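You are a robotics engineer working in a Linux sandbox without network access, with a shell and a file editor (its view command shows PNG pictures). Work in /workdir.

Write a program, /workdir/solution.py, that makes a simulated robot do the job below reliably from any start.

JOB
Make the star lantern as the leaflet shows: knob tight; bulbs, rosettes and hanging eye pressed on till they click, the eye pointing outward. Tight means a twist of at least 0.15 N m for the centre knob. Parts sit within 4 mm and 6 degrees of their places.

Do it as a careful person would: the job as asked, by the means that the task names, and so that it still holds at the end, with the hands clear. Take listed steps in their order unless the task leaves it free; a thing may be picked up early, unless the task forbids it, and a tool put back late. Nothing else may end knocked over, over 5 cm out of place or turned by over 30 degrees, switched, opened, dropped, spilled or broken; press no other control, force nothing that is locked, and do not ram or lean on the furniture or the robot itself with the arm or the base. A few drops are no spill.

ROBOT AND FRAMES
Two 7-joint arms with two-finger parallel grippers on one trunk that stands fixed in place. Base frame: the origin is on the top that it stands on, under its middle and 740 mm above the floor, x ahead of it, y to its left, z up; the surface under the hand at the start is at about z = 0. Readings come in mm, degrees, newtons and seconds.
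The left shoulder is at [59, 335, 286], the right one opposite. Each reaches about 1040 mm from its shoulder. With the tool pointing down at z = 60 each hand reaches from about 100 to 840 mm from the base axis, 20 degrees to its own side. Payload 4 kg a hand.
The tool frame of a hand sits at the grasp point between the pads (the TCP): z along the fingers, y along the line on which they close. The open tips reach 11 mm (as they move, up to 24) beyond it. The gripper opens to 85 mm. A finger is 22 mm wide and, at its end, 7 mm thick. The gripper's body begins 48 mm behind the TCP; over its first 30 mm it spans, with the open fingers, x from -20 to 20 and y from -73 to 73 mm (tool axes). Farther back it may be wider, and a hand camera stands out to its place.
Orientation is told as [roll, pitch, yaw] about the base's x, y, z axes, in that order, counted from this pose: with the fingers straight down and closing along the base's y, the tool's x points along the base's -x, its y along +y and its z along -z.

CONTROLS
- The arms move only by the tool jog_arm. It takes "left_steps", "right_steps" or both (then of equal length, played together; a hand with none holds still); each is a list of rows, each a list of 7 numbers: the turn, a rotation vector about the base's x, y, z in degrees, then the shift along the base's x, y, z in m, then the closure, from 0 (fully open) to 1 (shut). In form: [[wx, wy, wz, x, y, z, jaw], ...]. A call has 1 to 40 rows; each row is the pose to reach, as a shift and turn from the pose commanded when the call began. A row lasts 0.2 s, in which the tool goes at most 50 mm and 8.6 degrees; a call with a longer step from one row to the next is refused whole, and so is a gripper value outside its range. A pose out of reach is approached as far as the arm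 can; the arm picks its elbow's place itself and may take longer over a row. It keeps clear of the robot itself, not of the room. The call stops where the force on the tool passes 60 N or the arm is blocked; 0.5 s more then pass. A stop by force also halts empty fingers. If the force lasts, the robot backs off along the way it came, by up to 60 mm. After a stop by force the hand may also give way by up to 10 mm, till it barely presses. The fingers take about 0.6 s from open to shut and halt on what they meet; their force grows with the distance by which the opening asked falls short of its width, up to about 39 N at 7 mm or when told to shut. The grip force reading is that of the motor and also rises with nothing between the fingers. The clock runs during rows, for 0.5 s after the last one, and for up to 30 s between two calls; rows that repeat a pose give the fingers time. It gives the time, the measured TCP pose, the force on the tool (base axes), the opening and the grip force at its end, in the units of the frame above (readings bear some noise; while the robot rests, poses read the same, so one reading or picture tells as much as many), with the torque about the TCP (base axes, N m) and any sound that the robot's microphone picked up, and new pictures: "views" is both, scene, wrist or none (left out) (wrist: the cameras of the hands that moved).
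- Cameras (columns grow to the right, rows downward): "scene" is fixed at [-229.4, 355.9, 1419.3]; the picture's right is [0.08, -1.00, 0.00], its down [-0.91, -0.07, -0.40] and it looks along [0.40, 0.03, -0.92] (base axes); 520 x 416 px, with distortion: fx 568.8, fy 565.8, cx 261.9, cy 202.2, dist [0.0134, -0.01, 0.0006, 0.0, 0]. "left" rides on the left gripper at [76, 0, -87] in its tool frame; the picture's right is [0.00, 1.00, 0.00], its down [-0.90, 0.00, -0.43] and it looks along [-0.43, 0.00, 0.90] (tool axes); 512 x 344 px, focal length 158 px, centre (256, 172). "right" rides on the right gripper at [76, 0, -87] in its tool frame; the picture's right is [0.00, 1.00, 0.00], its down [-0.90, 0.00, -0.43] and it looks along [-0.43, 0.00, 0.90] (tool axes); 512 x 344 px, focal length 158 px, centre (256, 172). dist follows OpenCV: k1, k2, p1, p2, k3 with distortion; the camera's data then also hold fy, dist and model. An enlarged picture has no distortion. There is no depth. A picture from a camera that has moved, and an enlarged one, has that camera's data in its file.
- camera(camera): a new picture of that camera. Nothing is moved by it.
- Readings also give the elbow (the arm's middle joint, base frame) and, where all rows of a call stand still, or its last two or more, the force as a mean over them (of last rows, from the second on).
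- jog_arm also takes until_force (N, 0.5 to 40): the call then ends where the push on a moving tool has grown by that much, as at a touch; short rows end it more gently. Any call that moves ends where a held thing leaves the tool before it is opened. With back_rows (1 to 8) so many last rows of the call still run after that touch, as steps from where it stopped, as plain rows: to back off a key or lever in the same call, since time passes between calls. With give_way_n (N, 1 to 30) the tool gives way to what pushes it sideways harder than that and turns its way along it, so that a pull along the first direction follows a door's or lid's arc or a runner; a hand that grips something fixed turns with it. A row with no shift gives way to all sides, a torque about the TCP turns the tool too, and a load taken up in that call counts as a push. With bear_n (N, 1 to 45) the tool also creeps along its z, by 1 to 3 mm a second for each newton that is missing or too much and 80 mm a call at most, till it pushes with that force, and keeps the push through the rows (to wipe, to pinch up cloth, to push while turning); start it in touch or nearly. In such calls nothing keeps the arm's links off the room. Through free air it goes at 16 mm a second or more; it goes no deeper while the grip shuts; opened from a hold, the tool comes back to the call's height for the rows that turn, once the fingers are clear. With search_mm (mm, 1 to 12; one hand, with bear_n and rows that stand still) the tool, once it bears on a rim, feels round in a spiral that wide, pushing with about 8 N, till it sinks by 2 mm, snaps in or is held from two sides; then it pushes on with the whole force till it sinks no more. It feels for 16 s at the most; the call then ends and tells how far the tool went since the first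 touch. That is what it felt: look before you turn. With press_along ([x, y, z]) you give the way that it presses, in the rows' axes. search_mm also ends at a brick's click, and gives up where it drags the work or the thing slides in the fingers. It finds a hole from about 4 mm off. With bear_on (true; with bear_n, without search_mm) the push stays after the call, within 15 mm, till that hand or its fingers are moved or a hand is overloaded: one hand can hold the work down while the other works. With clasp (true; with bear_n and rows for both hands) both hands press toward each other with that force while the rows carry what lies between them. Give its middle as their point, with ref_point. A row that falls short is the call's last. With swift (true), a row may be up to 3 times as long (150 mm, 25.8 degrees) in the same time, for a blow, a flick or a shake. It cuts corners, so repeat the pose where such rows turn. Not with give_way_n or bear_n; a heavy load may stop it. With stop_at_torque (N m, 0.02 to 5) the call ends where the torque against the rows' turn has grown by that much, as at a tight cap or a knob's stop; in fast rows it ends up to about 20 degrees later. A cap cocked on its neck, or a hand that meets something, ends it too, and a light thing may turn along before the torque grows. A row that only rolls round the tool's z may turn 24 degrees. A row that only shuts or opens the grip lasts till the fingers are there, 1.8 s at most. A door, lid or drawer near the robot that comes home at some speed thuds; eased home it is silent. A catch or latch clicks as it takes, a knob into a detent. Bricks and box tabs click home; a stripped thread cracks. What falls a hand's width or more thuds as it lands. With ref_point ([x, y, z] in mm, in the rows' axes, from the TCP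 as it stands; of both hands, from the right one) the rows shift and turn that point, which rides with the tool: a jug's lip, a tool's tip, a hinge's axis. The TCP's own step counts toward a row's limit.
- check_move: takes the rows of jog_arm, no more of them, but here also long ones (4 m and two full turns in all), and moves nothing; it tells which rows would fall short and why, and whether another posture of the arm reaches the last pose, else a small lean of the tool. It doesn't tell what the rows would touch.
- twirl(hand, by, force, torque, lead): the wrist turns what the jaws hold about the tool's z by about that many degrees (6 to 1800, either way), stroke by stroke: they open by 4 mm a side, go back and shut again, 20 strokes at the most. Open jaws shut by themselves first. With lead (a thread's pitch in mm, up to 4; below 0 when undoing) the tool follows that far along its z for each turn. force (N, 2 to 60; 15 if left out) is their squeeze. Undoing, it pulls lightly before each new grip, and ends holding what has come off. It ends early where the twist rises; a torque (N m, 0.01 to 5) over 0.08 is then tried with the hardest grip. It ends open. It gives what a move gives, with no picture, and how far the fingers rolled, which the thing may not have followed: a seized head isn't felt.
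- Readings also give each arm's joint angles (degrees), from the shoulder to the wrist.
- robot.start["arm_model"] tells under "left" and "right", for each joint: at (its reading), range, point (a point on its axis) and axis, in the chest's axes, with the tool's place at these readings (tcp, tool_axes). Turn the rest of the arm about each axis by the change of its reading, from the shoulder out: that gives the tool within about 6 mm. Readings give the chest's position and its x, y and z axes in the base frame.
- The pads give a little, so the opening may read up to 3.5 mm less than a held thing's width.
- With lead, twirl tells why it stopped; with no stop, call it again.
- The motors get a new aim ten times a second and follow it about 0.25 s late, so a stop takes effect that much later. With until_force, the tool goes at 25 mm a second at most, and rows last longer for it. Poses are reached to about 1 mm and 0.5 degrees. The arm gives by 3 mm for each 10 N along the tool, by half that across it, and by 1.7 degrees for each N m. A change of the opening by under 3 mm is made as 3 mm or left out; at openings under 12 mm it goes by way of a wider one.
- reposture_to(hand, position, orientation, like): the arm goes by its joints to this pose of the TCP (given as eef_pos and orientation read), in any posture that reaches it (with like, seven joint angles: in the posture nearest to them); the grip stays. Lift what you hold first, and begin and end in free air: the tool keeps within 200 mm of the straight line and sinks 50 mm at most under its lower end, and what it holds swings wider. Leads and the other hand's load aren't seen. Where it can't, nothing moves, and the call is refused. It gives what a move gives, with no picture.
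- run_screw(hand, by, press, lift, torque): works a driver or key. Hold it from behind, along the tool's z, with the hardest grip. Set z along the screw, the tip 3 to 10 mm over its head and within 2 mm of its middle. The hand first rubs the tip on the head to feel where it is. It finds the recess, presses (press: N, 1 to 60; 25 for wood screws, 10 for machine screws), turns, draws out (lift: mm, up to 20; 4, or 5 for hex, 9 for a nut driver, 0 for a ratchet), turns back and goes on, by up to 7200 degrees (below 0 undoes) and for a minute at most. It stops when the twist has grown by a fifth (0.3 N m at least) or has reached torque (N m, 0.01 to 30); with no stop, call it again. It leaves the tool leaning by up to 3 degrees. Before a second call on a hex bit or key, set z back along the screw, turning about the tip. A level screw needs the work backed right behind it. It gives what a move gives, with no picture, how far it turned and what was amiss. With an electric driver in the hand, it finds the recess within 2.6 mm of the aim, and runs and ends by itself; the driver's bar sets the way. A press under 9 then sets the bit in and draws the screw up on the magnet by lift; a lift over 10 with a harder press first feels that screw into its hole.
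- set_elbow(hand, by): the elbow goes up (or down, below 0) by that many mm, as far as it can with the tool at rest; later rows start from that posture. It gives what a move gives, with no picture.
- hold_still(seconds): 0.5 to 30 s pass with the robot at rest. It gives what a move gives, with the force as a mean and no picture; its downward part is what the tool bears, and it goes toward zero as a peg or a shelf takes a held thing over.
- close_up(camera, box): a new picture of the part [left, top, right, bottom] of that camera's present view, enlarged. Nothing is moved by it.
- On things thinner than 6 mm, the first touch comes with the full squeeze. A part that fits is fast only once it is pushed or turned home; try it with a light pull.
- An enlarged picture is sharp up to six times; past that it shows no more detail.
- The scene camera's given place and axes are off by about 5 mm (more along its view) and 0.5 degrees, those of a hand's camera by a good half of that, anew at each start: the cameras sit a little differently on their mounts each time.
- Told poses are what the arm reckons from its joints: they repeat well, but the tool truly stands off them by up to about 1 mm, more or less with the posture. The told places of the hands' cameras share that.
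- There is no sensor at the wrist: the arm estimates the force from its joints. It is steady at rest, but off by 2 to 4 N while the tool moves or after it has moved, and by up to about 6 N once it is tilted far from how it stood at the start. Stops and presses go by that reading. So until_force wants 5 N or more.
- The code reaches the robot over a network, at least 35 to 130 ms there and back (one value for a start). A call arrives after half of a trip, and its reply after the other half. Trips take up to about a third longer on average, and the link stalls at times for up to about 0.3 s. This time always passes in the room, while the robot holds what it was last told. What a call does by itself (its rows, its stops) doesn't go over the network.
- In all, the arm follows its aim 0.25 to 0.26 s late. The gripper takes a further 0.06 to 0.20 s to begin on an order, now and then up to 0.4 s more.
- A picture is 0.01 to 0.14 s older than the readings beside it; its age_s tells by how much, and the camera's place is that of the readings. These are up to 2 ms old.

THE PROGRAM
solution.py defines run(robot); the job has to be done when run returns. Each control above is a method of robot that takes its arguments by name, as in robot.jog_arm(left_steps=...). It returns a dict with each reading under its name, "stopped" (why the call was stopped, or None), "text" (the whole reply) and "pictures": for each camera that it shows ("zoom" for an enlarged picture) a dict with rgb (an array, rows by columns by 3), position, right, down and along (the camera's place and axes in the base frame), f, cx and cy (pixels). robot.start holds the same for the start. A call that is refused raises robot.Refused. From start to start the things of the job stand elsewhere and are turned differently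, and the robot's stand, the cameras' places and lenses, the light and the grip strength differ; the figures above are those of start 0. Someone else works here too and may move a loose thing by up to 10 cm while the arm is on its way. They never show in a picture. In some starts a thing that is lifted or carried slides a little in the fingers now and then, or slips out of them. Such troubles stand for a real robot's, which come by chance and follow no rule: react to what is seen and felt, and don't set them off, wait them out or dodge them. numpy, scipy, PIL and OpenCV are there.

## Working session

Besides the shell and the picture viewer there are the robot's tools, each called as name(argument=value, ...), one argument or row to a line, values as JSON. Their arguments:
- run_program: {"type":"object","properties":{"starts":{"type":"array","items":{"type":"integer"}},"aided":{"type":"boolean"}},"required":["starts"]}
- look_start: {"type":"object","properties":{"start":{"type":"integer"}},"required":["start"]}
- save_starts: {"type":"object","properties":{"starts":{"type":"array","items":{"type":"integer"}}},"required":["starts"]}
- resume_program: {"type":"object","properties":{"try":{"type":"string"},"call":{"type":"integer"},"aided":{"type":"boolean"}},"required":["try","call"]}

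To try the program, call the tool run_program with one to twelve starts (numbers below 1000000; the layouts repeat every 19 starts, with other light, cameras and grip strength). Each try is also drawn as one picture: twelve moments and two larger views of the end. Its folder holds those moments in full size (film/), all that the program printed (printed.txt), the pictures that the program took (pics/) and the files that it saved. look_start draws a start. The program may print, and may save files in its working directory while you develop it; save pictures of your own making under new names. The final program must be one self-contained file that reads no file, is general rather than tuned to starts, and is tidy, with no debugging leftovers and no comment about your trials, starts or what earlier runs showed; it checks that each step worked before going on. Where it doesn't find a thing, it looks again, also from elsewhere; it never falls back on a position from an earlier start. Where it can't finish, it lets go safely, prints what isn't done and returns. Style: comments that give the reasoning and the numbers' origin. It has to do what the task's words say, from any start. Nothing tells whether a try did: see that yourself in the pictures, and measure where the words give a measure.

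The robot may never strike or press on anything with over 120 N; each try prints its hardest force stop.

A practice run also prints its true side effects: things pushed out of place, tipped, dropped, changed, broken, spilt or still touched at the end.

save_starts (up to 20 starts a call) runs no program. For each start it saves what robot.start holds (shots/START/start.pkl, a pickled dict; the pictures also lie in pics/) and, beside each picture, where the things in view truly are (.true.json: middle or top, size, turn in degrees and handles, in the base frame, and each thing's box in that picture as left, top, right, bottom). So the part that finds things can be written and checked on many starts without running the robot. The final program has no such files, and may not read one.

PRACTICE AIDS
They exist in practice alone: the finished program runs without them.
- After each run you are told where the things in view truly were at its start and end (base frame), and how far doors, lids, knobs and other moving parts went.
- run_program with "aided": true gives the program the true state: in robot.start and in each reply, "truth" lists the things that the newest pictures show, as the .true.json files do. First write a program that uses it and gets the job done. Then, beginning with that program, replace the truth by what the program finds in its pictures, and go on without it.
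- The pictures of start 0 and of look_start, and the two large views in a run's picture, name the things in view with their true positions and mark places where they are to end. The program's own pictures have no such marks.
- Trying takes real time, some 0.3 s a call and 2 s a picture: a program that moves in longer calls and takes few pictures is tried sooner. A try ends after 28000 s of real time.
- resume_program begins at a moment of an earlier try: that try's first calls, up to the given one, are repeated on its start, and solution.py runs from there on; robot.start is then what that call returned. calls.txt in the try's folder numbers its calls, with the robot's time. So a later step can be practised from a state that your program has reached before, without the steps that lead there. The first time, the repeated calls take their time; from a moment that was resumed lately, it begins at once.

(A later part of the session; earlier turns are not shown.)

View /workdir/v/t.png

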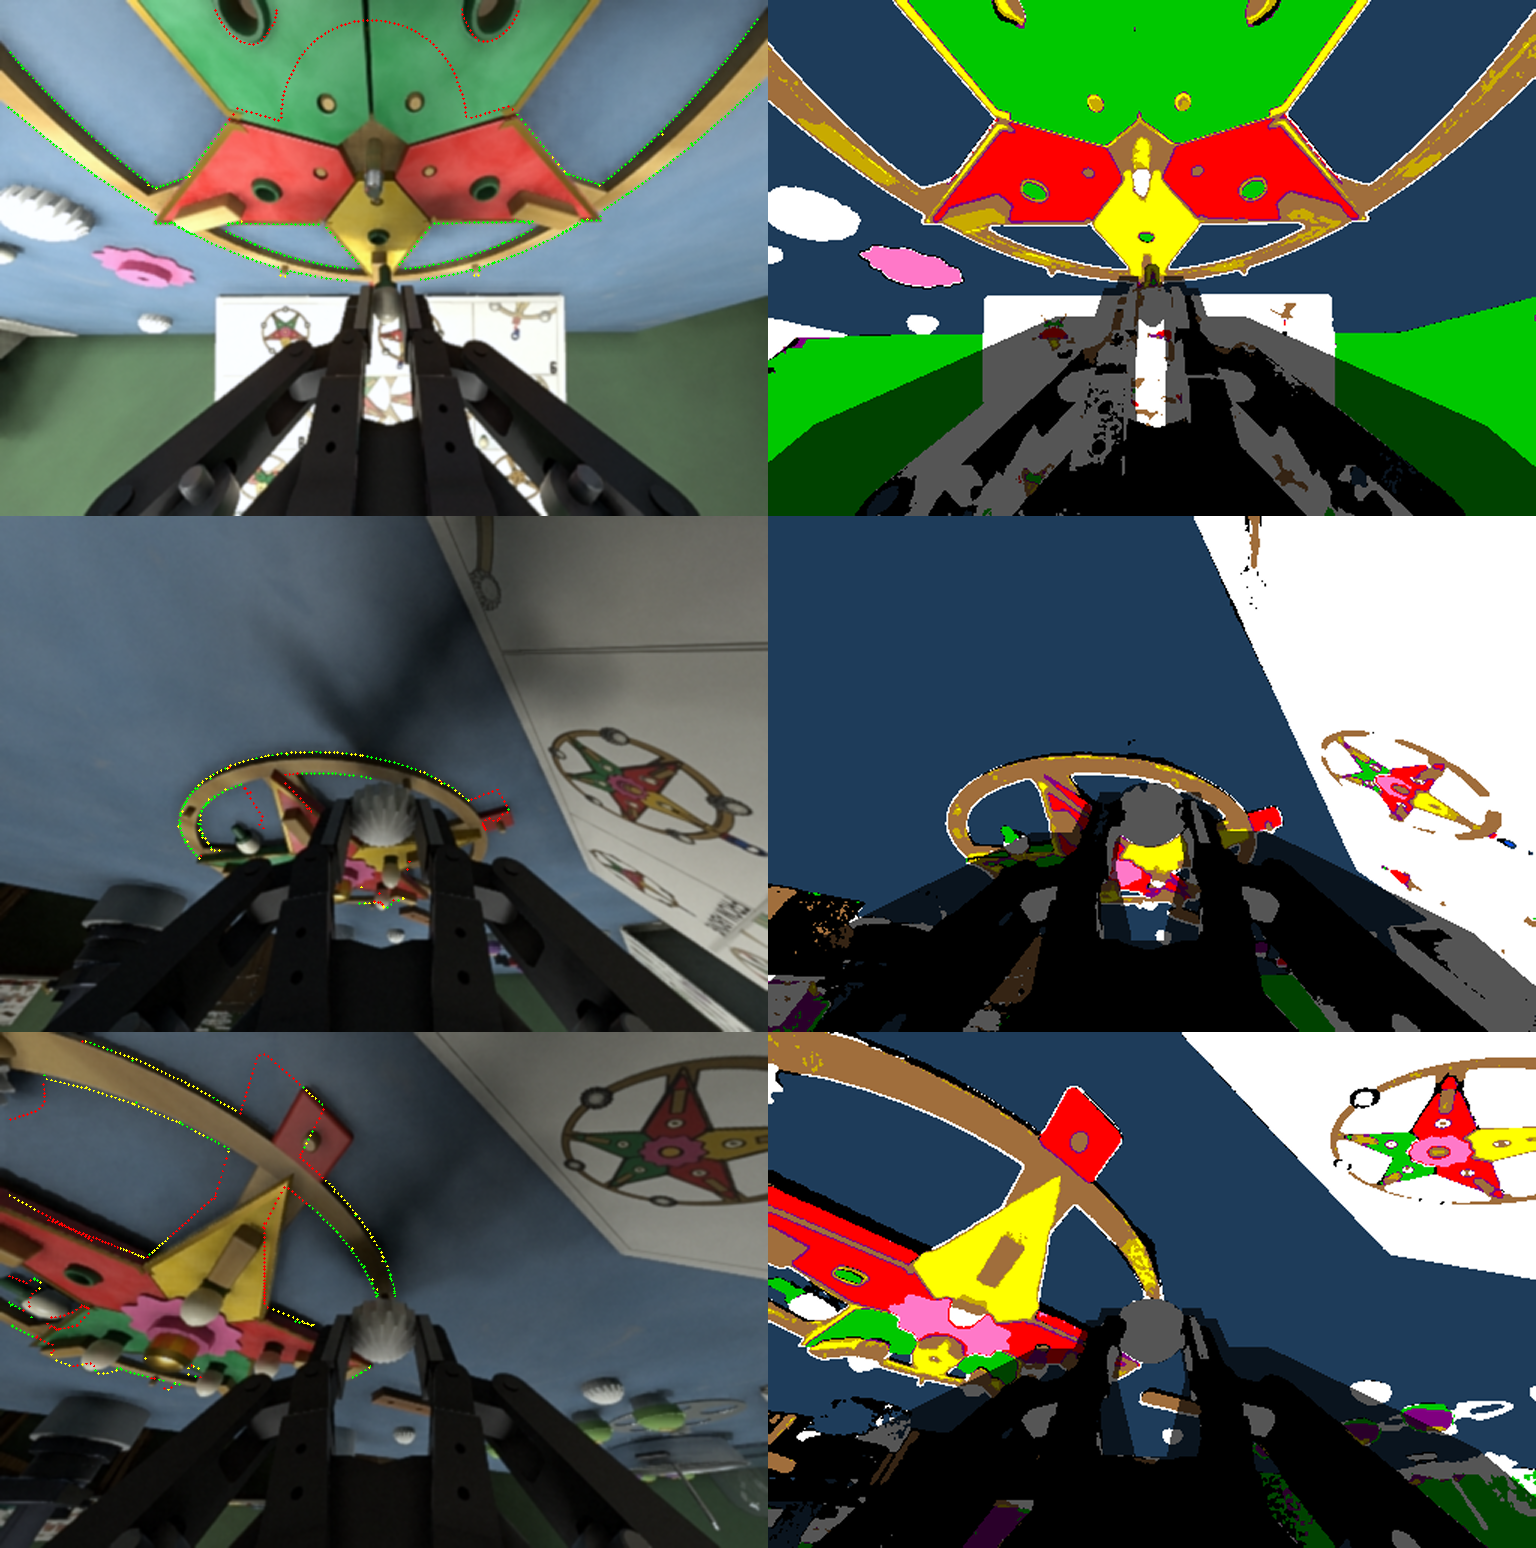

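```bash
cd /workdir && for k in 0 1 2 3 4 5 6 7 8 9 12 14; do echo -n "$k: "; grep calib runs/017_start$k/log.txt | awk '{printf "%s %s; ",$2,$3}'; echo -n " searches: "; awk '/^==/{k=$3$4} /search_mm/{printf "%s ",k}' runs/017_start$k/log.txt; echo; done; awk '/== 4 green/{f=1} /SETBACK c247/{f=0} f' runs/017_start6/log.txt | cut -c1-180; sed -n 3,22p runs/017_start8/log.txt | cut -c1-180; awk '/c233/{f=1} /SETBACK c264/{f=0} f' runs/017_start14/log.txt | cut -c1-250
```

```text
0: 6 0.99; 6 0.99;  searches: bulbc413 
1: 6 0.98; 6 0.99;  searches: redpoint redpoint redpoint redpoint redpoint redpoint 
2: 6 0.99;  searches: redpoint greenpoint bulbc338 bulbc338 bulbc338 bulbc509 bulbc509 bulbc828 bulbc828 bulbc828 flowerc903 rosettec1033 rosettec1070 rosettec1177 rosettec1177 
3: 6 0.99; 6 0.99;  searches: bulbc404 flowerc479 rosettec648 rosettec678 
4: 6 0.98; 6 0.99;  searches: greenpoint bulbc399 bulbc457 flowerc517 rosettec611 rosettec699 
5: 6 0.99; 6 0.99;  searches: greenpoint bulbc457 
6: 6 0.99;  searches: greenpoint greenpoint greenpoint greenpoint greenpoint greenpoint bulbc341 bulbc341 bulbc341 bulbc552 bulbc711 bulbc711 bulbc711 rosettec965 
7: 6 0.98; 6 0.99;  searches: greenpoint flowerc563 rosettec745 
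8: 6 0.98; 6 0.98;  searches: 
9: 6 0.99; 6 0.99;  searches: redpoint rosettec637 rosettec675 rosettec733 rosettec760 
12: 6 0.99; 6 0.99;  searches: yellowpoint greenpoint flowerc558 flowerc558 
14: 6 0.98;  searches: redpoint greenpoint bulbc264 bulbc397 bulbc751 flowerc784 rosettec855 rosettec915 rosettec944 rosettec972 rosettec972 
== 4 green point c200 t378 frame [345.7 -91.4] -0.3
   p0210 locate [521.3 327.7] 0.90 [521.5 327.8]
   p0210 measure_lying 0.86 [-0.2 -0.8 -0.   0.  -0.   0.6] 
   plan 0.08 left direct | lean 0 str 0.02 intr 0.00 | lean 0 str 0.05 intr 0.00
   p0214 measure_lying 0.55 [ 0.5 -0.6 -0.   0.  -0.  -0. ] 
   p0219 measure_load 0.38 [-0.5 -0.4  0.   0.   0.2 -2. ]  true [-2.7 -2.3  0.6]
   p0224 fit_frame 0.90 [ 3.8  3.6 -0.4  0.  -0.   0.2]  true [2.7 2.1 0.3]
   p0225 measure_load 0.18 [-0.1  0.  -0.  -0.  -0.   0.1]  true [2.7 2.1 0.3]
   c227 t425 jog_a {'until_force': 6} [ 0.3  0.5 13.6] F [1.8, -1.4, -0.6] Mz 0.03 w 12.1 37.8 row 7 (left hand): touch 
   c228 t442 jog_a {'bear_n': 7, 'search_mm': 4} [-0.9  0.9 13.5] F [-2.1, 0.4, 7.8] Mz -0.05 w 12.1 37.7  ['the left tool went since the first touch: [0.9, 0.4, -0.1]']
   c229 t459 jog_a {'bear_n': 7, 'search_mm': 4} [-2.   1.6 13.1] F [-1.3, 1.0, 7.0] Mz -0.02 w 12.1 38.1  ['the left tool went since the first touch: [1.1, 0.3, 0.0]']
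   p0233 fit_frame 0.88 [ 1.6  0.7 -0.3  0.  -0.  -0. ]  true [2.9 2.5 0.2]
   p0234 measure_load 0.16 [-0.1  0.  -0.  -0.  -0.  -0.1]  true [2.9 2.5 0.2]
   c236 t465 jog_a {'until_force': 6} [-0.   0.4 13.2] F [1.0, -0.2, 0.5] Mz 0.06 w 12.1 38.3 row 6 (left hand): touch 
   c237 t482 jog_a {'bear_n': 7, 'search_mm': 4} [-1.5  1.9 13.3] F [-1.5, -0.7, 6.6] Mz 0.04 w 12.1 37.5  ['the left tool went since the first touch: [1.7, 0.0, 0.0]']
   c238 t499 jog_a {'bear_n': 7, 'search_mm': 4} [-2.7  2.1 13. ] F [-1.4, 0.9, 7.8] Mz -0.05 w 12.1 37.8  ['the left tool went since the first touch: [1.3, 0.4, 0.0]']
   p0242 fit_frame 0.88 [ 2.6  0.9 -0.3  0.  -0.  -0.1]  true [2.8 1.8 0.5]
   p0243 measure_load 0.17 [-0.1 -0.1 -0.   0.  -0.  -0.4]  true [2.8 1.8 0.5]
   c245 t505 jog_a {'until_force': 6} [ 0.   0.5 13.2] F [-0.2, 1.7, -1.3] Mz -0.02 w 12.1 38.1 row 6 (left hand): touch 
   c246 t522 jog_a {'bear_n': 7, 'search_mm': 4} [-1.4  1.2 13. ] F [0.1, -0.2, 7.7] Mz -0.05 w 12.1 37.9  ['the left tool went since the first touch: [1.3, 0.4, -0.1]']
   c247 t539 jog_a {'bear_n': 7, 'search_mm': 4} [-2.9  2.8 13.1] F [-1.2, -0.6, 7.9] Mz -0.05 w 12.1 37.9  ['the left tool went since the first touch: [2.1, -0.2, 0.0]']
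== 4 green point c253 t550 frame [353.7 -86.2] -0.2
   p0259 locate [380.1 159.9] 0.91 [378.6 160.8]
   p0259 measure_lying 0.89 [ 0.7 -0.6 -0.  -0.  -0.   0.1] 
   plan 0.14 left direct | lean 0 str 0.06 intr 0.00 | lean 0 str 0.05 intr 0.00
   p0263 measure_lying 0.83 [-4.2  2.4  0.   0.   0.  -0.6] 
   p0268 measure_load 0.90 [-0.3 -0.1 -0.   0.  -0.   0.2]  true [ 1.5 -1.   0.3]
   p0272 fit_frame 0.87 [ 1.5  0.3 -0.4  0.  -0.   0. ]  true [-2.4 -1.2  0.1]
   p0273 measure_load 1.00 [-0.7 -0.4 -0.   0.  -0.1 -0.8]  true [-2.4 -1.2  0.1]
   c275 t588 jog_a {'until_force': 6} [-0.3 -0.5  0.5] F [1.0, -0.4, 0.3] Mz 0.09 w 12.1 38.0 row 14 (left hand): touch 
   p0278 fit_frame 0.82 [-0.1 -0.1 -0.3  0.  -0.   0.1] 
   p0279 check_seated 1.00 [-0.3 -0.1  0.1  0.  -0.1 -0.5] 
== 5 bulb c279 t591 frame [355.1 -86. ] -0.0
   p0284 locate [ 233.5 -440.2] 0.88 [ 235.6 -435.1]
   p0284 measure_lying 0.98 [-0.4 -0.1 -0.  -0.   0.   1.2] 
   plan 5.68 right RELAY2 [340. 205.] | lean 20 str 0.69 intr 0.00 | lean 20 str 0.03 intr 0.00
   c290 t612 repos {}  F [-0.5, 1.5, -0.7] Mz 0.04 w 84.8 0.1  ['like [-19.  30.  -0. 133.  11.  36.  10.] got [-29.   1. -10. 105.   7.  93.  20.]']
   p0292 measure_lying 0.83 [-0.9 -0.2  0.   0.   0.   1.8] 
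   p0297 measure_load 0.84 [-0.5 -0.2 -0.  -0.2 -0.1  0.2]  true [-0.5  0.4  0.4]
   REFUSED reposture_to right [347. 200. 178.] [ 54.  65.  -0.  52. -17.  76. -48.] it found no way there; nothing moved
   REFUSED reposture_to right [347. 200. 178.] [ 62.  66.  22.  52. -36.  80. -39.] it found no way there; nothing moved
   c301 t630 jog_a {'until_force': 6}  F [-1.7, -0.7, 3.8] Mz 0.03 w 36.0 37.9  
   p0308 locate [340.  199.9] 0.93 [353.8 197.8]
   p0308 measure_lying 1.00 [ 0.2  0.4  0.   0.  -0.  -1.2] 
   plan 0.55 right direct | lean 55 str 0.00 intr 0.00 | lean 35 str 0.02 intr 0.00
   p0311 measure_lying 0.99 [-0.2 -1.1  0.   0.  -0.   0.6] 
   p0316 measure_load 0.91 [ 0.6  0.2  0.   0.  -0.8 -0.7]  true [ 0.   1.  -0.2]
   REFUSED reposture_to right [402. -78. 176.] [ 61.  37.  -0. 116.  56.  42.  40.] it found no way there; nothing moved
   REFUSED reposture_to right [379.  62. 103.] [ 36.  38. -20. 117.  71.  12.  -1.] it found no way there; nothing moved
   REFUSED reposture_to right [418.  64. 108.] [ 58.  38.  11. 117.  51.  -3.  17.] it found no way there; nothing moved
   SETBACK c317 the arm couldn't reach
   c320 t657 jog_a {'until_force': 6} [-211.5  214.7  -11.7] F [-1.5, -2.5, 3.0] Mz -0.15 w 16.7 37.4  
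== 5 bulb c322 t660 frame [355.1 -86. ] -0.0
   p0327 locate [340.  199.9] 0.92 [333.6 201.1]
   p0327 measure_lying 0.84 [ 0.  -0.5  0.  -0.   0.   0.6] 
   plan 0.85 right direct | lean 55 str 0.00 intr 0.00 | lean 35 str 0.02 intr 0.19
   p0330 measure_lying 0.99 [ 0.4 -0.5  0.   0.  -0.   0.6] 
   p0335 measure_load 0.97 [ 0.8  0.4 -0.  -0.  -0.8  0.3]  true [-0.3  1.4 -0.7]
   REFUSED reposture_to right [418.  62. 101.] [ 48.  48.  -2. 109.  44.   7.  16.] it found no way there; nothing moved
   REFUSED reposture_to right [434.  80. 118.] [ 37.  40. -19. 108.  62.  19.  -3.] it found no way there; nothing moved
   REFUSED reposture_to right [408. -73. 186.] [75. 48. 27. 98. 14. 53. 57.] it found no way there; nothing moved
   SETBACK c336 the arm couldn't reach
   c339 t685 jog_a {'until_force': 6} [-290.2   79.8  -11.5] F [-1.7, -1.2, -1.1] Mz -0.26 w 16.4 37.8 row 6 (right hand): touch 
== 5 bulb c341 t687 frame [355.1 -86. ] -0.0
   p0346 locate [340.  199.9] 0.92 [339.6 200.1]
   p0346 measure_lying 0.86 [ 0.2 -0.2  0.  -0.  -0.  -0.5] 
   plan 0.92 left direct | lean 55 str 0.14 intr 0.00 | lean 35 str 0.03 intr 0.00
   p0355 measure_lying 1.00 [ 0.2  1.4 -0.  -0.   0.  -0.3] 
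   p0360 measure_load 0.99 [-0.5  0.3  0.2 -0.  -2.6 -0.2]  true [-0.1 -0.2 -0.7]
   p0366 fit_frame 0.81 [ 0.9 -2.4 -2.9  0.  -0.  -0.3]  true [-0.9  0.   0.4]
   p0367 measure_load 0.55 [-0.2 -0.6  0.   0.  -0.2  0.2]  true [-0.9  0.   0.4]
   c369 t738 jog_a {'until_force': 6} [ 0.  -0.4 16.3] F [0.9, -2.8, 1.4] Mz 0.32 w 16.4 37.7 row 5 (left hand): touch 
   c370 t755 jog_a {'bear_n': 7, 'search_mm': 4} [ 4.3 -2.6 11.4] F [4.1, -2.5, 6.6] Mz 0.12 w 16.4 37.2  ['the left tool went since the first touch: [3.1, -2.3, -5.1]']
   c371 t772 jog_a {'bear_n': 7, 'search_mm': 4} [ 3.7 -2.1 11.1] F [-1.1, -4.0, 6.4] Mz 0.29 w 16.4 37.7  ['the left tool went since the first touch: [-0.4, 0.2, -0.1]']
   p0375 fit_frame 0.84 [-2.5  4.2 -3.2  0.  -0.1  1. ]  true [-1.   0.6  0.3]
   p0376 measure_load 0.41 [-0.4 -0.3 -0.   0.  -0.3  0.1]  true [-1.   0.6  0.3]
   c378 t778 jog_a {'until_force': 6} [ 0.1 -0.  15.8] F [0.0, -2.7, -1.3] Mz 0.3 w 16.4 37.8 row 5 (left hand): touch 
   c379 t785 jog_a {'bear_n': 7, 'search_mm': 4} [-3.8  2.2  3.8] F [-0.1, -2.0, 0.8] Mz 0.21 w 16.4 37.9 row 2 (left hand): it sank and bears again, or is held from two sides; the
   c380 t786 jog_a {'bear_n': 14} [-3.8  2.   3.2] F [-2.7, 1.4, 13.6] Mz 0.2 w 16.4 37.8  
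   c381 t788 jog_a {'bear_n': 19} [-4.1  2.   2.5] F [-3.3, 2.8, 19.1] Mz 0.23 w 16.4 38.1  ['heard: snap']
   p0384 fit_frame 0.76 [ 0.6  1.2 -2.9  0.1  0.   0.5] 
   p0385 check_seated 0.41 [-0.2  0.2  0.6 -0.2 -0.3 -0.1] 
== 6 bulb c385 t790 frame [354.1 -83. ] 1.1
   p0390 locate [ 123.1 -214.7] 0.89 [ 121.5 -210.7]
   p0390 measure_lying 0.92 [ 0.2  0.4  0.  -0.   0.  -0.7] 
   plan 2.27 left RELAY0 [385. 120.] | lean 20 str 0.11 intr 0.00 | lean 20 str 0.01 intr 0.00
   p0394 measure_lying 0.79 [-0.6 -1.7 -0.   0.  -0.  -0.4] 
   p0399 measure_load 0.61 [ 0.6 -0.1  0.2  0.   2.4  0. ]  true [0.2 1.2 0.2]
   c404 t826 jog_a {'until_force': 6}  F [1.9, -0.8, 1.7] Mz -0.06 w 16.7 37.4 row 6 (left hand): touch 
   p0412 locate [379.9 120. ] 0.90 [380.  115.1]
   p0412 measure_lying 0.92 [ 0.7  0.2 -0.   0.  -0.   0.6] 
   plan 0.75 right direct | lean 55 str 0.05 intr 0.00 | lean 35 str 0.01 intr 0.00
   p0420 measure_lying 1.00 [-2.3 -0.7  0.  -0.  -0.  -0.5] 
   p0425 measure_load 0.92 [ 0.7  0.5 -0.  -0.  -0.5 -0.2]  true [ 0.1  0.6 -0.3]
   REFUSED reposture_to right [261. 343. 120.] [ 59.  58. -14.  87. -38.   5.  19.] it found no way there; nothing moved
   REFUSED reposture_to right [222. 392. 188.] [ 52.  52. -29.  86. -35.   6.  21.] it found no way there; nothing moved
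   REFUSED reposture_to right [326. 356. 140.] [ 63.  52.  -5.  86. -50.   4.  33.] it found no way there; nothing moved
   SETBACK c427 the arm couldn't reach
   c430 t878 jog_a {'until_force': 6} [-194.6   -4.    -9. ] F [-0.8, -2.7, -0.9] Mz 0.33 w 16.7 37.9 row 6 (right hand): touch 
== 6 bulb c432 t881 frame [354.1 -83. ] 1.1
   p0437 locate [419.9 159.9] 0.93 [418.3 161.4]
   p0437 measure_lying 0.99 [-0.  -0.   0.   0.  -0.   1.1] 
   plan 0.59 right direct | lean 55 str 0.00 intr 0.00 | lean 35 str 0.05 intr 0.00
   p0440 measure_lying 1.00 [-0.4 -0.3  0.   0.  -0.  -0.1] 
   p0445 measure_load 1.00 [ 0.8  0.4 -0.1 -0.1  0.5  1.6]  true [ 1.3  0.6 -0.1]
   REFUSED reposture_to right [375. -40. 180.] [ 19.  37.  -0. 120. -66.  39. -35.] it found no way there; nothing moved
   p0450 fit_frame 0.76 [-6.2 -1.3  0.6  0.1  0.1 -0.3]  true [ 0.4  1.1 -0.9]
   p0451 measure_load 0.44 [-0.3 -0.1 -0.1 -0.   0.   0.4]  true [ 0.4  1.1 -0.9]
   c453 t913 jog_a {'until_force': 6} [ 0.7 -0.1  1.3] F [-1.4, -2.0, 5.1] Mz -0.04 w 16.4 37.9  
   c454 t915 jog_a {'bear_n': 14} [ 0.5 -0.1  0.5] F [-1.8, -2.2, 13.0] Mz -0.04 w 16.4 37.5  ['heard: snap']
   p0457 fit_frame 0.75 [ 0.1 -0.4  0.4  0.   0.1 -0. ] 
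   p0458 check_seated 0.36 [-0.1 -0.   0.7  0.5 -0.2  0.2] 
== 7 bulb c458 t917 frame [347.9 -84.8] 0.9
   p0464 locate [ 372.3 -333.7] 0.78 [ 371.3 -329.7]
   p0464 measure_lying 0.78 [-0.4 -0.   0.  -0.  -0.   6.5] 
   plan 0.86 right direct | lean 35 str 0.13 intr 0.00 | lean 55 str 0.01 intr 0.00
   p0467 measure_lying 0.96 [ 0.1 -0.4  0.  -0.  -0.   0.7] 
   p0472 measure_load 0.77 [ 0.5 -0.2 -0.2  0.   0.7 -0.1]  true [-0.7  1.5 -0. ]
   p0477 fit_frame 0.96 [0.6 1.8 0.  0.  0.1 0.2]  true [-0.6  0.5 -1.2]
   p0478 measure_load 0.42 [ 1.7  0.1  0.1  0.  -0.  -1.1]  true [-0.6  0.5 -1.2]
   c480 t956 jog_a {'until_force': 6} [-0.3 -0.1  1. ] F [-0.9, -0.8, -1.4] Mz -0.13 w 16.7 37.6 row 13 (right hand): touch's li 
   c481 t958 jog_a {'bear_n': 14} [-0.1 -0.3 -0.1] F [-3.4, -3.2, 12.9] Mz -0.28 w 16.7 37.9  ['heard: snap']
   p0484 fit_frame 0.95 [-0.1 -0.1  0.1  0.   0.1  0.1] 
   p0485 check_seated 0.31 [-0.1  0.1  0.8 -0.  -0.1  0. ] 
== 8 bulb c485 t960 frame [348.4 -83.1] 1.1
   p0490 locate [ 581.4 -460.2] 0.93 [ 580.3 -454. ]
   p0490 measure_lying 0.98 [ 0.2 -0.2  0.  -0.   0.   1.9] 
   plan 0.55 right direct | lean 55 str 0.01 intr 0.00 | lean 35 str 0.02 intr 0.00
   c493 t978 repos {}  F [-0.6, -2.6, -1.8] Mz 0.27 w 85.1 0.1  ['like [-43.  53.  -0. 117.  82. -53. -12.] got [-20.  24.  31. 110. 103. -70. -55.]']
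   p0495 measure_lying 0.99 [-0.3 -0.1  0.   0.  -0.   0.2] 
   p0500 measure_load 0.89 [ 0.3  0.8 -0.  -0.1 -0.8  1.3]  true [ 0.2  0.1 -0.2]
   REFUSED reposture_to right [ 642. -430.  194.] [  3.  50.  12. 105.  29.  -0. -20.] it found no way there; nothing moved
   REFUSED reposture_to right [ 691. -491.  267.] [ 13.  38.  28. 103.  32.   5. -30.] it found no way there; nothing moved
   REFUSED reposture_to right [ 718. -379.  315.] [ -3.  38.   1. 103.  49.  -1. -46.] it found no way there; nothing moved
   SETBACK c502 the arm couldn't reach
   c503 t991 repos {} [-317.3  363.5  310.4] F [-1.6, -2.7, -2.1] Mz 0.21 w 16.7 37.6  ['like [-41.  56.  -0. 120.  74. -55.  -3.] got [ -1.  20.  54. 109. 103. -76. -62.]']
   c505 t996 jog_a {'until_force': 6} [-318.3  363.5  -11.3] F [-0.3, -2.5, 0.0] Mz 0.17 w 16.7 37.9 row 6 (right hand): touch 
== 8 bulb c507 t998 frame [348.4 -83.1] 1.1
   p0513 locate [ 579.9 -440.1] 0.93 [ 577.2 -434.4]
   p0513 measure_lying 0.92 [-0.2  0.   0.  -0.   0.   1. ] 
   plan 0.55 right direct | lean 55 str 0.00 intr 0.00 | lean 35 str 0.02 intr 0.00
   p0517 measure_lying 1.00 [-0.3 -0.3  0.   0.  -0.   0.7] 
   p0522 measure_load 0.93 [ 0.9  0.6 -0.  -0.  -0.1  0.3]  true [1.3 1.2 0.4]
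   REFUSED reposture_to right [ 523. -402.  103.] [-14.  45.  -5. 118.  17.   2. -20.] it found no way there; nothing moved
   REFUSED reposture_to right [ 520. -470.  106.] [ -3.  37.  10. 118.  19.   9. -28.] it found no way there; nothing moved
   REFUSED reposture_to right [ 606. -355.  228.] [-25.  37. -21. 118.  37.  -4. -47.] it found no way there; nothing moved
   SETBACK c525 the arm couldn't reach
   c526 t1029 repos {} [-480.7   32.7  238.3] F [-1.3, -2.1, -1.6] Mz 0.03 w 16.7 37.8  ['like [-41.  56.  -0. 120.  73. -54.  -4.] got [-18.  23.  31. 115. 100. -65. -52.]']
   c528 t1034 jog_a {'until_force': 6} [-481.6   32.1  -11.3] F [-0.5, -3.2, -0.6] Mz 0.34 w 16.7 37.5 row 6 (right hand): touch 
== 8 bulb c530 t1036 frame [348.4 -83.1] 1.1
   p0536 locate [ 579.9 -440.1] 0.92 [ 581.4 -440.1]
   p0536 measure_lying 0.97 [-0.1 -0.3  0.  -0.   0.   1.5] 
   plan 0.55 right direct | lean 55 str 0.00 intr 0.00 | lean 35 str 0.02 intr 0.00
   p0540 measure_lying 0.99 [-0.6 -0.2  0.   0.  -0.   0.2] 
   p0545 measure_load 0.92 [ 1.4  1.3  0.  -0.2 -0.9  3. ]  true [ 1.2  0.5 -0.1]
   REFUSED reposture_to right [ 534. -177.  181.] [ 17.  45.  -1. 116.  61.  -0.  13.] it found no way there; nothing moved
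   REFUSED reposture_to right [ 594. -142.  288.] [  8.  33. -15. 114.  81.   5. -15.] it found no way there; nothing moved
   REFUSED reposture_to right [ 653. -141.  326.] [ 29.  29.  16. 111.  66.  -9.  -4.] it found no way there; nothing moved
   SETBACK c547 the arm couldn't reach
   c548 t1067 repos {} [ 455.8 -156.2  302.7] F [-0.4, -2.9, -2.1] Mz 0.22 w 16.4 37.5  ['like [-42.  56.  -0. 120.  74. -55.  -1.] got [ -1.  22.  56. 110. 102. -78. -59.]']
< truncated lines 173-291 >
...ying 1.00 [ 0.5 -0.2  0.  -0.   0.   1.1] 
   plan 0.01 right direct | lean 0 str 0.00 intr 0.00 | lean 0 str 0.00 intr 0.00
   p0813 measure_lying 0.99 [-0.8  0.   0.  -0.  -0.   0.1] 
   p0818 measure_load 1.00 [-0.3  0.5 -0.2 -0.   0.1 -0.2] 
   p0822 fit_frame 0.97 [-0.2  0.2  0.4 -0.1 -0.   0. ] 
   p0823 measure_load 0.53 [-1.4  0.3 -0.  -0.  -0.1 -0.1] 
   c825 t1565 jog_a {'until_force': 6} [0.2 0.  7.2] F [-1.0, 0.6, 0.1] Mz 0.09 w 26.8 38.5 row 10 (right hand): touch's li 
   c826 t1628 twirl {'by': 1800, 'lead': 1.0, 'torque': 0.15} [-2.1 -1.1  3.5] F [0.5, 1.0, -0.4] Mz 0.03 w 40.9 0.1  ['fingers rolled: 930.0', 'strokes: 6']
   c827 t1660 twirl {'by': 360, 'lead': 1.0, 'torque': 0.15} [-2.  -1.3  3. ] F [-0.2, -0.1, -0.8] Mz 0.09 w 40.9 0.1  ['fingers rolled: 360.0', 'strokes: 3']
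   c828 t1691 twirl {'by': 360, 'lead': 1.0, 'torque': 0.15} [-1.8 -1.7  2.6] F [-0.3, 0.8, -0.3] Mz 0.15 w 40.9 0.1  ['fingers rolled: 360.0', 'strokes: 3']
   c829 t1723 twirl {'by': 360, 'lead': 1.0, 'torque': 0.15} [-2.6 -2.   1.9] F [-0.3, 0.6, -0.6] Mz 0.07 w 40.9 0.1  ['fingers rolled: 360.0', 'strokes: 3']
   c830 t1757 twirl {'by': 360, 'lead': 1.0, 'torque': 0.15} [-0.9 -4.   1.2] F [-0.5, 1.7, -0.8] Mz 0.17 w 40.3 0.1 the twist at the wrist rose to the torque asked for ['fingers r
   c832 t1759 jog_a {'bear_n': 12} [-0.9 -4.1  1.2] F [-3.3, -0.6, 14.2] Mz 0.16 w 25.6 38.0  
   c833 t1760 jog_a {'bear_n': 12, 'stop_at_torque': 0.25} [-1. -4.  1.] F [-2.0, 0.6, -0.7] Mz -0.01 w 25.6 38.1 row 3 (right hand): the torque grew by the amount asked; the comma
   c834 t1761 jog_a {'bear_n': 12, 'stop_at_torque': 0.25} [-1.2 -4.1  0.7] F [-1.6, 0.5, 1.3] Mz 0.1 w 25.6 37.8 row 3 (right hand): the torque grew by the amount asked; the comma
   p0837 fit_frame 0.90 [-0.8  1.6  0.5 -0.1  0.  -0.7] 
   p0838 check_seated 0.43 [-0.   0.1 -0.7  0.1 -0.   0.1] 
== 12 rosette c838 t1764 frame [351.7 -87.9] 2.0
   p0843 locate [ 415.8 -442.5] 0.94 [ 413.6 -442. ]
   p0843 measure_lying 0.68 [ 0.1  0.1  0.   0.   0.  -0.9] 
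   plan 0.09 right direct | lean 0 str 0.07 intr 0.00 | lean 0 str 0.00 intr 0.00
   p0847 measure_lying 0.91 [ 0.5  0.   0.   0.  -0.  -0.4] 
   p0852 measure_load 0.63 [-0.9  0.7 -0.  -0.  -0.   0.1]  true [-1.3 -0.2  0.8]
   p0856 fit_frame 0.95 [-2.3 -1.7  0.   0.  -0.   0.3]  true [-0.1  1.   0.8]
   p0857 measure_load 0.66 [-1.2 -0.1 -0.   0.   0.1  0.1]  true [-0.1  1.   0.8]
   c859 t1795 jog_a {'until_force': 6} [-0.3 -0.1  0.9] F [-2.0, 0.1, 4.7] Mz -0.01 w 35.6 37.7  
   c860 t1796 jog_a {'bear_n': 14} [-0.4 -0.1  0.7] F [-4.8, -2.2, 14.1] Mz -0.02 w 35.6 38.3  
   c861 t1798 jog_a {'bear_n': 19} [-0.1 -0.2 -0.2] F [-5.8, -3.5, 17.7] Mz 0.0 w 35.6 38.0  ['heard: snap']
   p0864 fit_frame 0.77 [ 0.4  0.  -0.2 -0.  -0.   0.2] 
   p0865 check_seated 0.60 [-0.5 -0.2  0.2  0.2 -0.2  0.1] 
== 13 rosette c865 t1801 frame [349.9 -89.6] 2.5
   p0870 locate [ 667.6 -454.7] 0.94 [ 663.8 -453.1]
   p0870 measure_lying 0.69 [0.1 0.  0.  0.  0.  0.7] 
   plan 0.05 right direct | lean 0 str 0.04 intr 0.00 | lean 0 str 0.00 intr 0.00
   p0873 measure_lying 0.79 [-0.2 -0.2  0.   0.  -0.  -0.6] 
   p0878 measure_load 0.71 [-0.6  0.1 -0.   0.   0.1  0.4]  true [-0.8  0.9  0.1]
   c879 t1822 jog_a {} [  44.6 -336.4  233. ] F [-1.5, 0.3, -0.2] Mz 0.09 w 0.0 18.3 row 7 (right hand): the held thing left the tool; the commanded pose is now the measured one ['
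   SETBACK c879 it slipped out of the fingers
== 13 rosette c879 t1822 frame [349.9 -89.6] 2.5
   p0884 locate [ 663.1 -452.6] 0.00 [ 682.8 -432.9]
   p0885 locate [ 610.9 -372.9] 0.59 [ 612.6 -374. ]
   p0885 measure_lying 0.65 [-0.   1.2 -0.   0.  -0.   1.1] 
   plan 0.19 right direct | lean 20 str 0.05 intr 0.00 | lean 20 str 0.01 intr 0.00
   p0889 measure_lying 0.81 [ 0.  -1.4 -0.  -0.   0.  -0.2] 
   p0894 measure_load 0.00 [-0.1 -0.5  0.   0.  -0.  -0.2]  true [0.1 0.2 0.1]
   p0899 fit_frame 0.94 [ 0.3  3.6 -0.4 -0.1  0.  -0.4]  true [-0.1 -0.4  0.7]
   p0900 measure_load 0.85 [-2.4  0.3 -0.1  0.  -0.5 -0.2]  true [-0.1 -0.4  0.7]
   c902 t1860 jog_a {'until_force': 6} [0.2 0.4 2.3] F [-2.1, 1.7, 1.2] Mz 0.25 w 34.7 35.3 row 10 (right hand): touch's li 
   c903 t1862 jog_a {'bear_n': 14} [0.3 0.3 1.5] F [-5.3, 1.0, 14.3] Mz 0.26 w 34.7 35.8  
   c904 t1863 jog_a {'bear_n': 19} [0.5 0.2 0.8] F [-6.4, -1.5, 18.9] Mz 0.23 w 34.7 35.8  ['heard: snap']
   p0907 fit_frame 0.87 [ 0.2  0.1 -0.1 -0.1  0.   0.2] 
   p0908 check_seated 0.70 [-0.1  0.2  0.7  0.2 -0.2 -0. ] 
== 14 rosette c908 t1866 frame [350.2 -85.8] 2.3
   p0914 locate [ 140.8 -538.8] 0.94 [ 142.9 -539.4]
   p0914 measure_lying 0.65 [ 0.1  0.1  0.  -0.  -0.   0.2] 
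   plan 0.53 right direct | lean 35 str 0.13 intr 0.00 | lean 35 str 0.00 intr 0.00
   p0919 measure_lying 0.88 [-0.   0.8 -0.  -0.   0.  -1.1] 
   p0924 measure_load 0.38 [-0.8 -0.4 -0.   0.  -0.7 -0.7]  true [ 0.2 -0.  -0.1]
   REFUSED reposture_to right [303.  61. 285.] [60. 62. -0. 59.  3. 94.  4.] it found no way there; nothing moved
   REFUSED reposture_to right [303.  61. 269.] [ 70.  64.  22.  59. -13.  95.  15.] it found no way there; nothing moved
   REFUSED reposture_to right [303.  61. 264.] [ 51.  64. -22.  59.  18.  96.  -7.] it found no way there; nothing moved
   SETBACK c927 the arm couldn't reach
   c930 t1912 jog_a {'until_force': 6} [235.1 285.7  -8.1] F [-1.1, -0.3, -1.2] Mz -0.08 w 36.0 36.9 row 6 (right hand): touch 
== 14 rosette c932 t1914 frame [350.2 -85.8] 2.3
   p0937 locate [ 460. -280.] 0.94 [ 460.3 -280.5]
   p0937 measure_lying 0.68 [-0.2  0.1  0.   0.   0.  -0. ] 
   plan 0.01 right direct | lean 0 str 0.00 intr 0.00 | lean 0 str 0.00 intr 0.00
   p0941 measure_lying 0.95 [-0.2 -0.   0.  -0.  -0.   1.1] 
   p0946 measure_load 0.68 [ 0.1  0.8  0.  -0.   0.   0.1]  true [ 0.3 -0.5 -0.3]
   p0950 fit_frame 0.98 [ 1.5 -4.2  0.6 -0.  -0.2  0. ]  true [-0.7  0.3  0.3]
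   p0951 measure_load 0.56 [-0.8  0.1 -0.1  0.  -0.1  0. ]  true [-0.7  0.3  0.3]
   c953 t1946 jog_a {'until_force': 6} [-0.1 -0.3  0.7] F [-0.5, 0.9, -0.1] Mz 0.16 w 35.3 37.3 row 10 (right hand): touch's li 
   c954 t1947 jog_a {'bear_n': 14} [ 0.1 -0.5  0.3] F [-1.4, -3.2, 14.2] Mz 0.16 w 35.3 37.4  
   c955 t1948 jog_a {'bear_n': 19} [-0.  -0.6 -0.7] F [-2.4, -4.8, 18.2] Mz 0.11 w 35.3 37.8  ['heard: snap']
   p0958 fit_frame 0.91 [ 0.1 -0.1  0.5 -0.  -0.2  0.1] 
   p0959 check_seated 0.60 [ 0.2  0.3 -0.6 -0.2  0.1 -0. ] 
== 15 rosette c959 t1951 frame [352.  -90.1] 2.4
   REFUSED reposture_to left [ 157. -269.  290.] [ 79.  34.   0.  94. -10.  28.  19.] it found no way there; nothing moved
   REFUSED reposture_to left [ 157. -269.  309.] [ 58.  37. -32.  94.  31.  31. -14.] it found no way there; nothing moved
   REFUSED reposture_to left [ 157. -269.  309.] [ 99.  37.  32.  94. -46.  36.  47.] it found no way there; nothing moved
   SETBACK c965 the arm couldn't reach
== 15 rosette c965 t1968 frame [352.  -90.1] 2.4
   p0974 locate [ 433.4 -522.6] 0.00 [ 440.5 -495.6]
   p0980 locate [ 433.4 -522.6] 0.00 [ 453.2 -542.3]
   p0986 locate [ 365.3 -900.1] 0.06 [ 372.1 -871. ]
   p0991 locate [ 365.3 -900.1] 0.19 [ 342.7 -890.9]
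   p1033 locate [ 152.6 -298.2] 0.90 [ 156.  -300.2]
   p1033 measure_lying 0.58 [-0.   0.2  0.   0.  -0.  -0.6] 
   plan 0.20 left direct | lean 20 str 0.04 intr 0.00 | lean 20 str 0.04 intr 0.00
   REFUSED reposture_to left [ 174. -294.  239.] [ 67.  52.  -7.  67. -17.  57.  -3.] it found no way there; nothing moved
   p1038 measure_lying 0.71 [ 0.4  0.5 -0.   0.  -0.   2.3] 
   p1043 measure_load 0.49 [ 0.3 -0.1  0.  -0.   0.   0.1]  true [-2.2 -0.1  0.2]
   p1048 fit_frame 0.87 [ 5.4  3.1 -0.8 -0.1 -0.1 -1.2]  true [1.1 1.7 0.7]
   p1049 measure_load 0.51 [ 0.3 -0.2  0.1  0.   0.4 -0.3]  true [1.1 1.7 0.7]
   c1051 t2131 jog_a {'until_force': 6} [ 0.  -0.4  9. ] F [0.8, -1.5, 0.3] Mz 0.22 w 35.6 37.9 row 7 (left hand): touch 
   c1052 t2135 jog_a {'bear_n': 7, 'search_mm': 4} [-1.7  2.6  1.6] F [-0.2, -1.4, -0.3] Mz 0.11 w 35.6 37.9 row 2 (left hand): it sank and bears again, or is held from two sides; 
   c1053 t2136 jog_a {'bear_n': 14} [-2.2  2.3  0.9] F [-2.6, 4.0, 14.5] Mz 0.18 w 35.6 37.8  
   c1054 t2138 jog_a {'bear_n': 19} [-2.2  2.5 -0.1] F [-4.2, 5.3, 19.3] Mz 0.19 w 35.6 37.4  ['heard: snap']
   p1057 fit_frame 0.80 [-0.3  1.  -1.1 -0.1 -0.1 -0.2] 
   p1058 check_seated 0.74 [ 0.4  0.7 -0.5 -0.2  1.3 -0.1] 
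== 16 rosette c1058 t2140 frame [357.  -85.9] 1.0
   p1063 locate [ 317.8 -292.3] 0.90 [ 322.  -288.6]
   p1063 measure_lying 0.63 [0.3 0.9 0.  0.  0.  0.1] 
   plan 0.23 left direct | lean 0 str 0.06 intr 0.12 | lean 0 str 0.00 intr 0.00
   p1066 measure_lying 0.31 [ 1.2  1.3  0.   0.  -0.  -2. ] 
   SETBACK c1066 it has been moved
== 16 rosette c1066 t2154 frame [357.  -85.9] 1.0
   p1071 locate [ 322.3 -287.7] 0.90 [ 322.1 -288.4]
   p1071 measure_lying 0.63 [ 0.1  0.5  0.   0.  -0.   0.8] 
   plan 0.34 right direct | lean 20 str 0.07 intr 0.00 | lean 20 str 0.00 intr 0.00
   c1077 t2175 repos {}  F [0.3, 0.7, -1.7] Mz 0.02 w 85.1 0.0  ['like [  3.  34.  -0. 121.  -8.  45. -10.] got [-14.  10. -19.  95.  -3.  94. -20.]']
   p1079 measure_lying 0.49 [-7.2  0.6 -0.   0.   0.   2.1] 
   SETBACK c1079 it has been moved
== 16 rosette c1079 t2178 frame [357.  -85.9] 1.0
   p1087 locate [ 322.1 -287.9] 0.90 [ 322.4 -288.4]
   p1087 measure_lying 0.63 [-0.1  0.6  0.   0.   0.  -0.8] 
   plan 0.15 left direct | lean 0 str 0.06 intr 0.06 | lean 0 str 0.00 intr 0.00
   p1090 measure_lying 0.29 [ 1.3  0.9  0.   0.   0.  -0.4] 
   SETBACK c1090 it has been moved
== 16 rosette c1090 t2200 frame [357.  -85.9] 1.0
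   p1095 locate [ 322.3 -287.8] 0.90 [ 322.1 -288.5]
   p1095 measure_lying 0.67 [0.2 0.8 0.  0.  0.  0.4] 
   plan 0.35 right direct | lean 20 str 0.07 intr 0.00 | lean 20 str 0.00 intr 0.00
   c1101 t2220 repos {}  F [-0.8, 1.9, -1.2] Mz 0.2 w 85.1 0.1  ['like [  3.  34.  -0. 121.  -8.  44. -10.] got [-14.  10. -20.  95.  -3.  94. -20.]']
   p1103 measure_lying 0.49 [-7.4  0.7 -0.   0.   0.  -1.9] 
   SETBACK c1103 it has been moved
== 16 rosette c1103 t2223 frame [357.  -85.9] 1.0
   p1111 locate [ 322.3 -287.8] 0.90 [ 322.1 -288.5]
   p1111 measure_lying 0.63 [ 0.1  0.6  0.   0.  -0.   0.3] 
   plan 0.35 right direct | lean 20 str 0.07 intr 0.00 | lean 20 str 0.00 intr 0.00
   c1117 t2253 repos {}  F [-0.1, 0.9, -1.0] Mz 0.17 w 85.1 0.0  ['like [  3.  34.  -0. 121.  -8.  44. -11.] got [-14.  10. -19.  95.  -3.  94. -20.]']
   p1119 measure_lying 0.49 [-7.1  0.5  0.   0.   0.   0.5] 
   SETBACK c1119 it has been moved
== 16 rosette c1119 t2255 frame [357.  -85.9] 1.0
   p1127 locate [ 322.1 -288. ] 0.90 [ 321.9 -288.7]
   p1127 measure_lying 0.60 [ 0.2  0.7  0.   0.   0.  -0.9] 
   plan 0.24 left direct | lean 0 str 0.06 intr 0.12 | lean 0 str 0.00 intr 0.00
   p1130 measure_lying 0.29 [ 1.3 -0.1  0.   0.   0.   3.4] 
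   SETBACK c1130 it has been moved
   c1131 t2280 jog_a {}  F [0.3, -1.2, -0.6] Mz -0.01 w 47.2 0.0  ['left hand out of reach, approached as far as the arm can: row 9 (row 9: joint 4 at its end (1 is at the shoulder
END 16 c1134 t2288 frame [357.  -85.9] 1.0 cpu 54
   calib 6 0.98 [-1.45, -2.85, 0.04, 2.29, 1.41, 2.0, 0.15, -0.01, -0.15]
== 0 yellow point c97 t224 frame [394.5 259.8] 0.2
   p0102 locate [151.9 522.8] 0.92 [156.1 523.1]
   p0102 measure_lying 1.00 [ 2.1  0.2  0.  -0.  -0.  -3.3] 
   plan 2.65 left RELAY1 [249.5 461.8] | lean 35 str 0.00 intr 0.00 | lean 35 str 0.05 intr 0.00
   p0106 measure_lying 0.99 [ 0.1  0.7  0.  -0.  -0.   0.1] 
   SETBACK c110 the fingers missed it
== 0 yellow point c110 t244 frame [394.5 259.8] 0.2
   p0116 locate [158.1 523.3] 0.92 [160.6 522.6]
   p0116 measure_lying 1.00 [-0.5  0.3  0.  -0.  -0.  -3.2] 
   plan 2.65 left RELAY1 [249.5 461.8] | lean 35 str 0.00 intr 0.00 | lean 35 str 0.05 intr 0.00
   p0120 measure_lying 1.00 [-0.   1.1  0.  -0.  -0.   0.2] 
   SETBACK c124 the fingers missed it
== 0 yellow point c124 t271 frame [394.5 259.8] 0.2
   p0130 locate [160.2 522.9] 0.93 [162.7 522.2]
   p0130 measure_lying 1.00 [-0.3  0.4  0.  -0.  -0.  -2.8] 
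   plan 2.65 left RELAY1 [249.5 461.8] | lean 35 str 0.00 intr 0.00 | lean 35 str 0.05 intr 0.00
   p0134 measure_lying 1.00 [ 0.2  0.9  0.  -0.  -0.   0. ] 
   SETBACK c138 the fingers missed it
== 0 yellow point c138 t298 frame [394.5 259.8] 0.2
   SETBACK c233 the arm couldn't reach
== 5 bulb c233 t461 frame [345.  -86.5] 0.2
   p0237 locate [ 147.4 -297.1] 0.83 [ 146.9 -296.5]
   p0237 measure_lying 0.94 [ 0.5 -0.6  0.   0.   0.   5.8] 
   plan 7.85 left RELAY2 [544.3 202.5] | lean 35 str 0.08 intr 1.02 | lean 35 str 0.02 intr 0.00
   p0241 measure_lying 0.97 [-1.3 -0.7 -0.   0.   0.   0.1] 
   p0246 measure_load 0.72 [ 0.4 -1.6 -0.   0.   0.  -0.3]  true [1.1 0.1 0.2]
   REFUSED reposture_to left [534. 207. 330.] [ -4.  44.   0. 119.  89. -31. -29.] it found no way there; nothing moved
   c249 t488 repos {}  F [-1.1, 0.8, -0.4] Mz 0.05 w 36.0 31.6 stopped (left hand): the force on the tool passed its limit at 72 N (the readings are from after the stop); the commanded pose is  ['stops so far: 1, the hardest at 72 N']
   SETBACK c249 the arm was stopped on its way
   c250 t489 jog_a {}  F [-3.2, 1.4, 2.4] Mz -0.02 w 36.0 32.0  ['stops so far: 1, the hardest at 72 N']
   c251 t492 repos {}  F [0.8, 1.9, 0.4] Mz -0.17 w 36.0 31.8  ['stops so far: 1, the hardest at 72 N']
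   REFUSED reposture_to left [573. 274. 333.] [ 23.  44.   0. 118. -80. -28.  32.] it found no way there; nothing moved
   c252 t497 repos {}  F [1.4, 1.2, 0.7] Mz 0.18 w 36.0 31.6  ['stops so far: 1, the hardest at 72 N', 'like [ 42.  48.  28. 118. -71.  -9.  17.] got [ 78.  31.  86. 100. -19.  46. -22.]']
   c253 t499 jog_a {}  F [1.3, 1.5, 1.1] Mz 0.13 w 36.0 31.9  ['stops so far: 1, the hardest at 72 N']
   c254 t502 jog_a {'until_force': 6}  F [0.7, 0.5, 0.5] Mz 0.2 w 36.0 31.3 row 6 (left hand): touch ['stops so far: 1, the hardest at 72 N']
   c255 t502 jog_a {}  F [1.1, 0.5, -0.6] Mz 0.21 w 44.8 0.1  ['stops so far: 1, the hardest at 72 N']
   c256 t504 jog_a {}  F [2.6, 1.6, -2.0] Mz 0.02 w 44.8 0.2  ['stops so far: 1, the hardest at 72 N']
== 5 bulb c256 t504 frame [345.  -86.5] 0.2
   c257 t506 jog_a {}  F [1.1, 1.3, -0.8] Mz -0.02 w 44.8 0.1  ['stops so far: 1, the hardest at 72 N']
   c258 t509 repos {}  F [2.1, 1.9, -0.5] Mz -0.04 w 44.8 0.1  ['stops so far: 1, the hardest at 72 N']
   c259 t510 jog_a {}  F [2.0, 1.9, -0.4] Mz -0.04 w 84.7 0.0  ['stops so far: 1, the hardest at 72 N']
   p0261 locate [580.  279.9] 0.88 [568.2 271.5]
   p0261 measure_lying 0.98 [-0.1  0.1  0.  -0.  -0.  -0.2] 
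   plan 2.04 left RELAY0 [460. 125.] | lean 0 str 0.03 intr 0.00 | lean 0 str 0.04 intr 0.00
   c262 t516 repos {}  F [0.9, 0.9, -1.6] Mz 0.02 w 84.7 0.0  ['stops so far: 1, the hardest at 72 N']
   c263 t518 jog_a {}  F [0.1, 1.6, 0.0] Mz -0.13 w 25.9 0.0  ['stops so far: 1, the hardest at 72 N']
   p0264 measure_lying 0.00 [ 0.  0.  0. -0.  0.  0.] 
```

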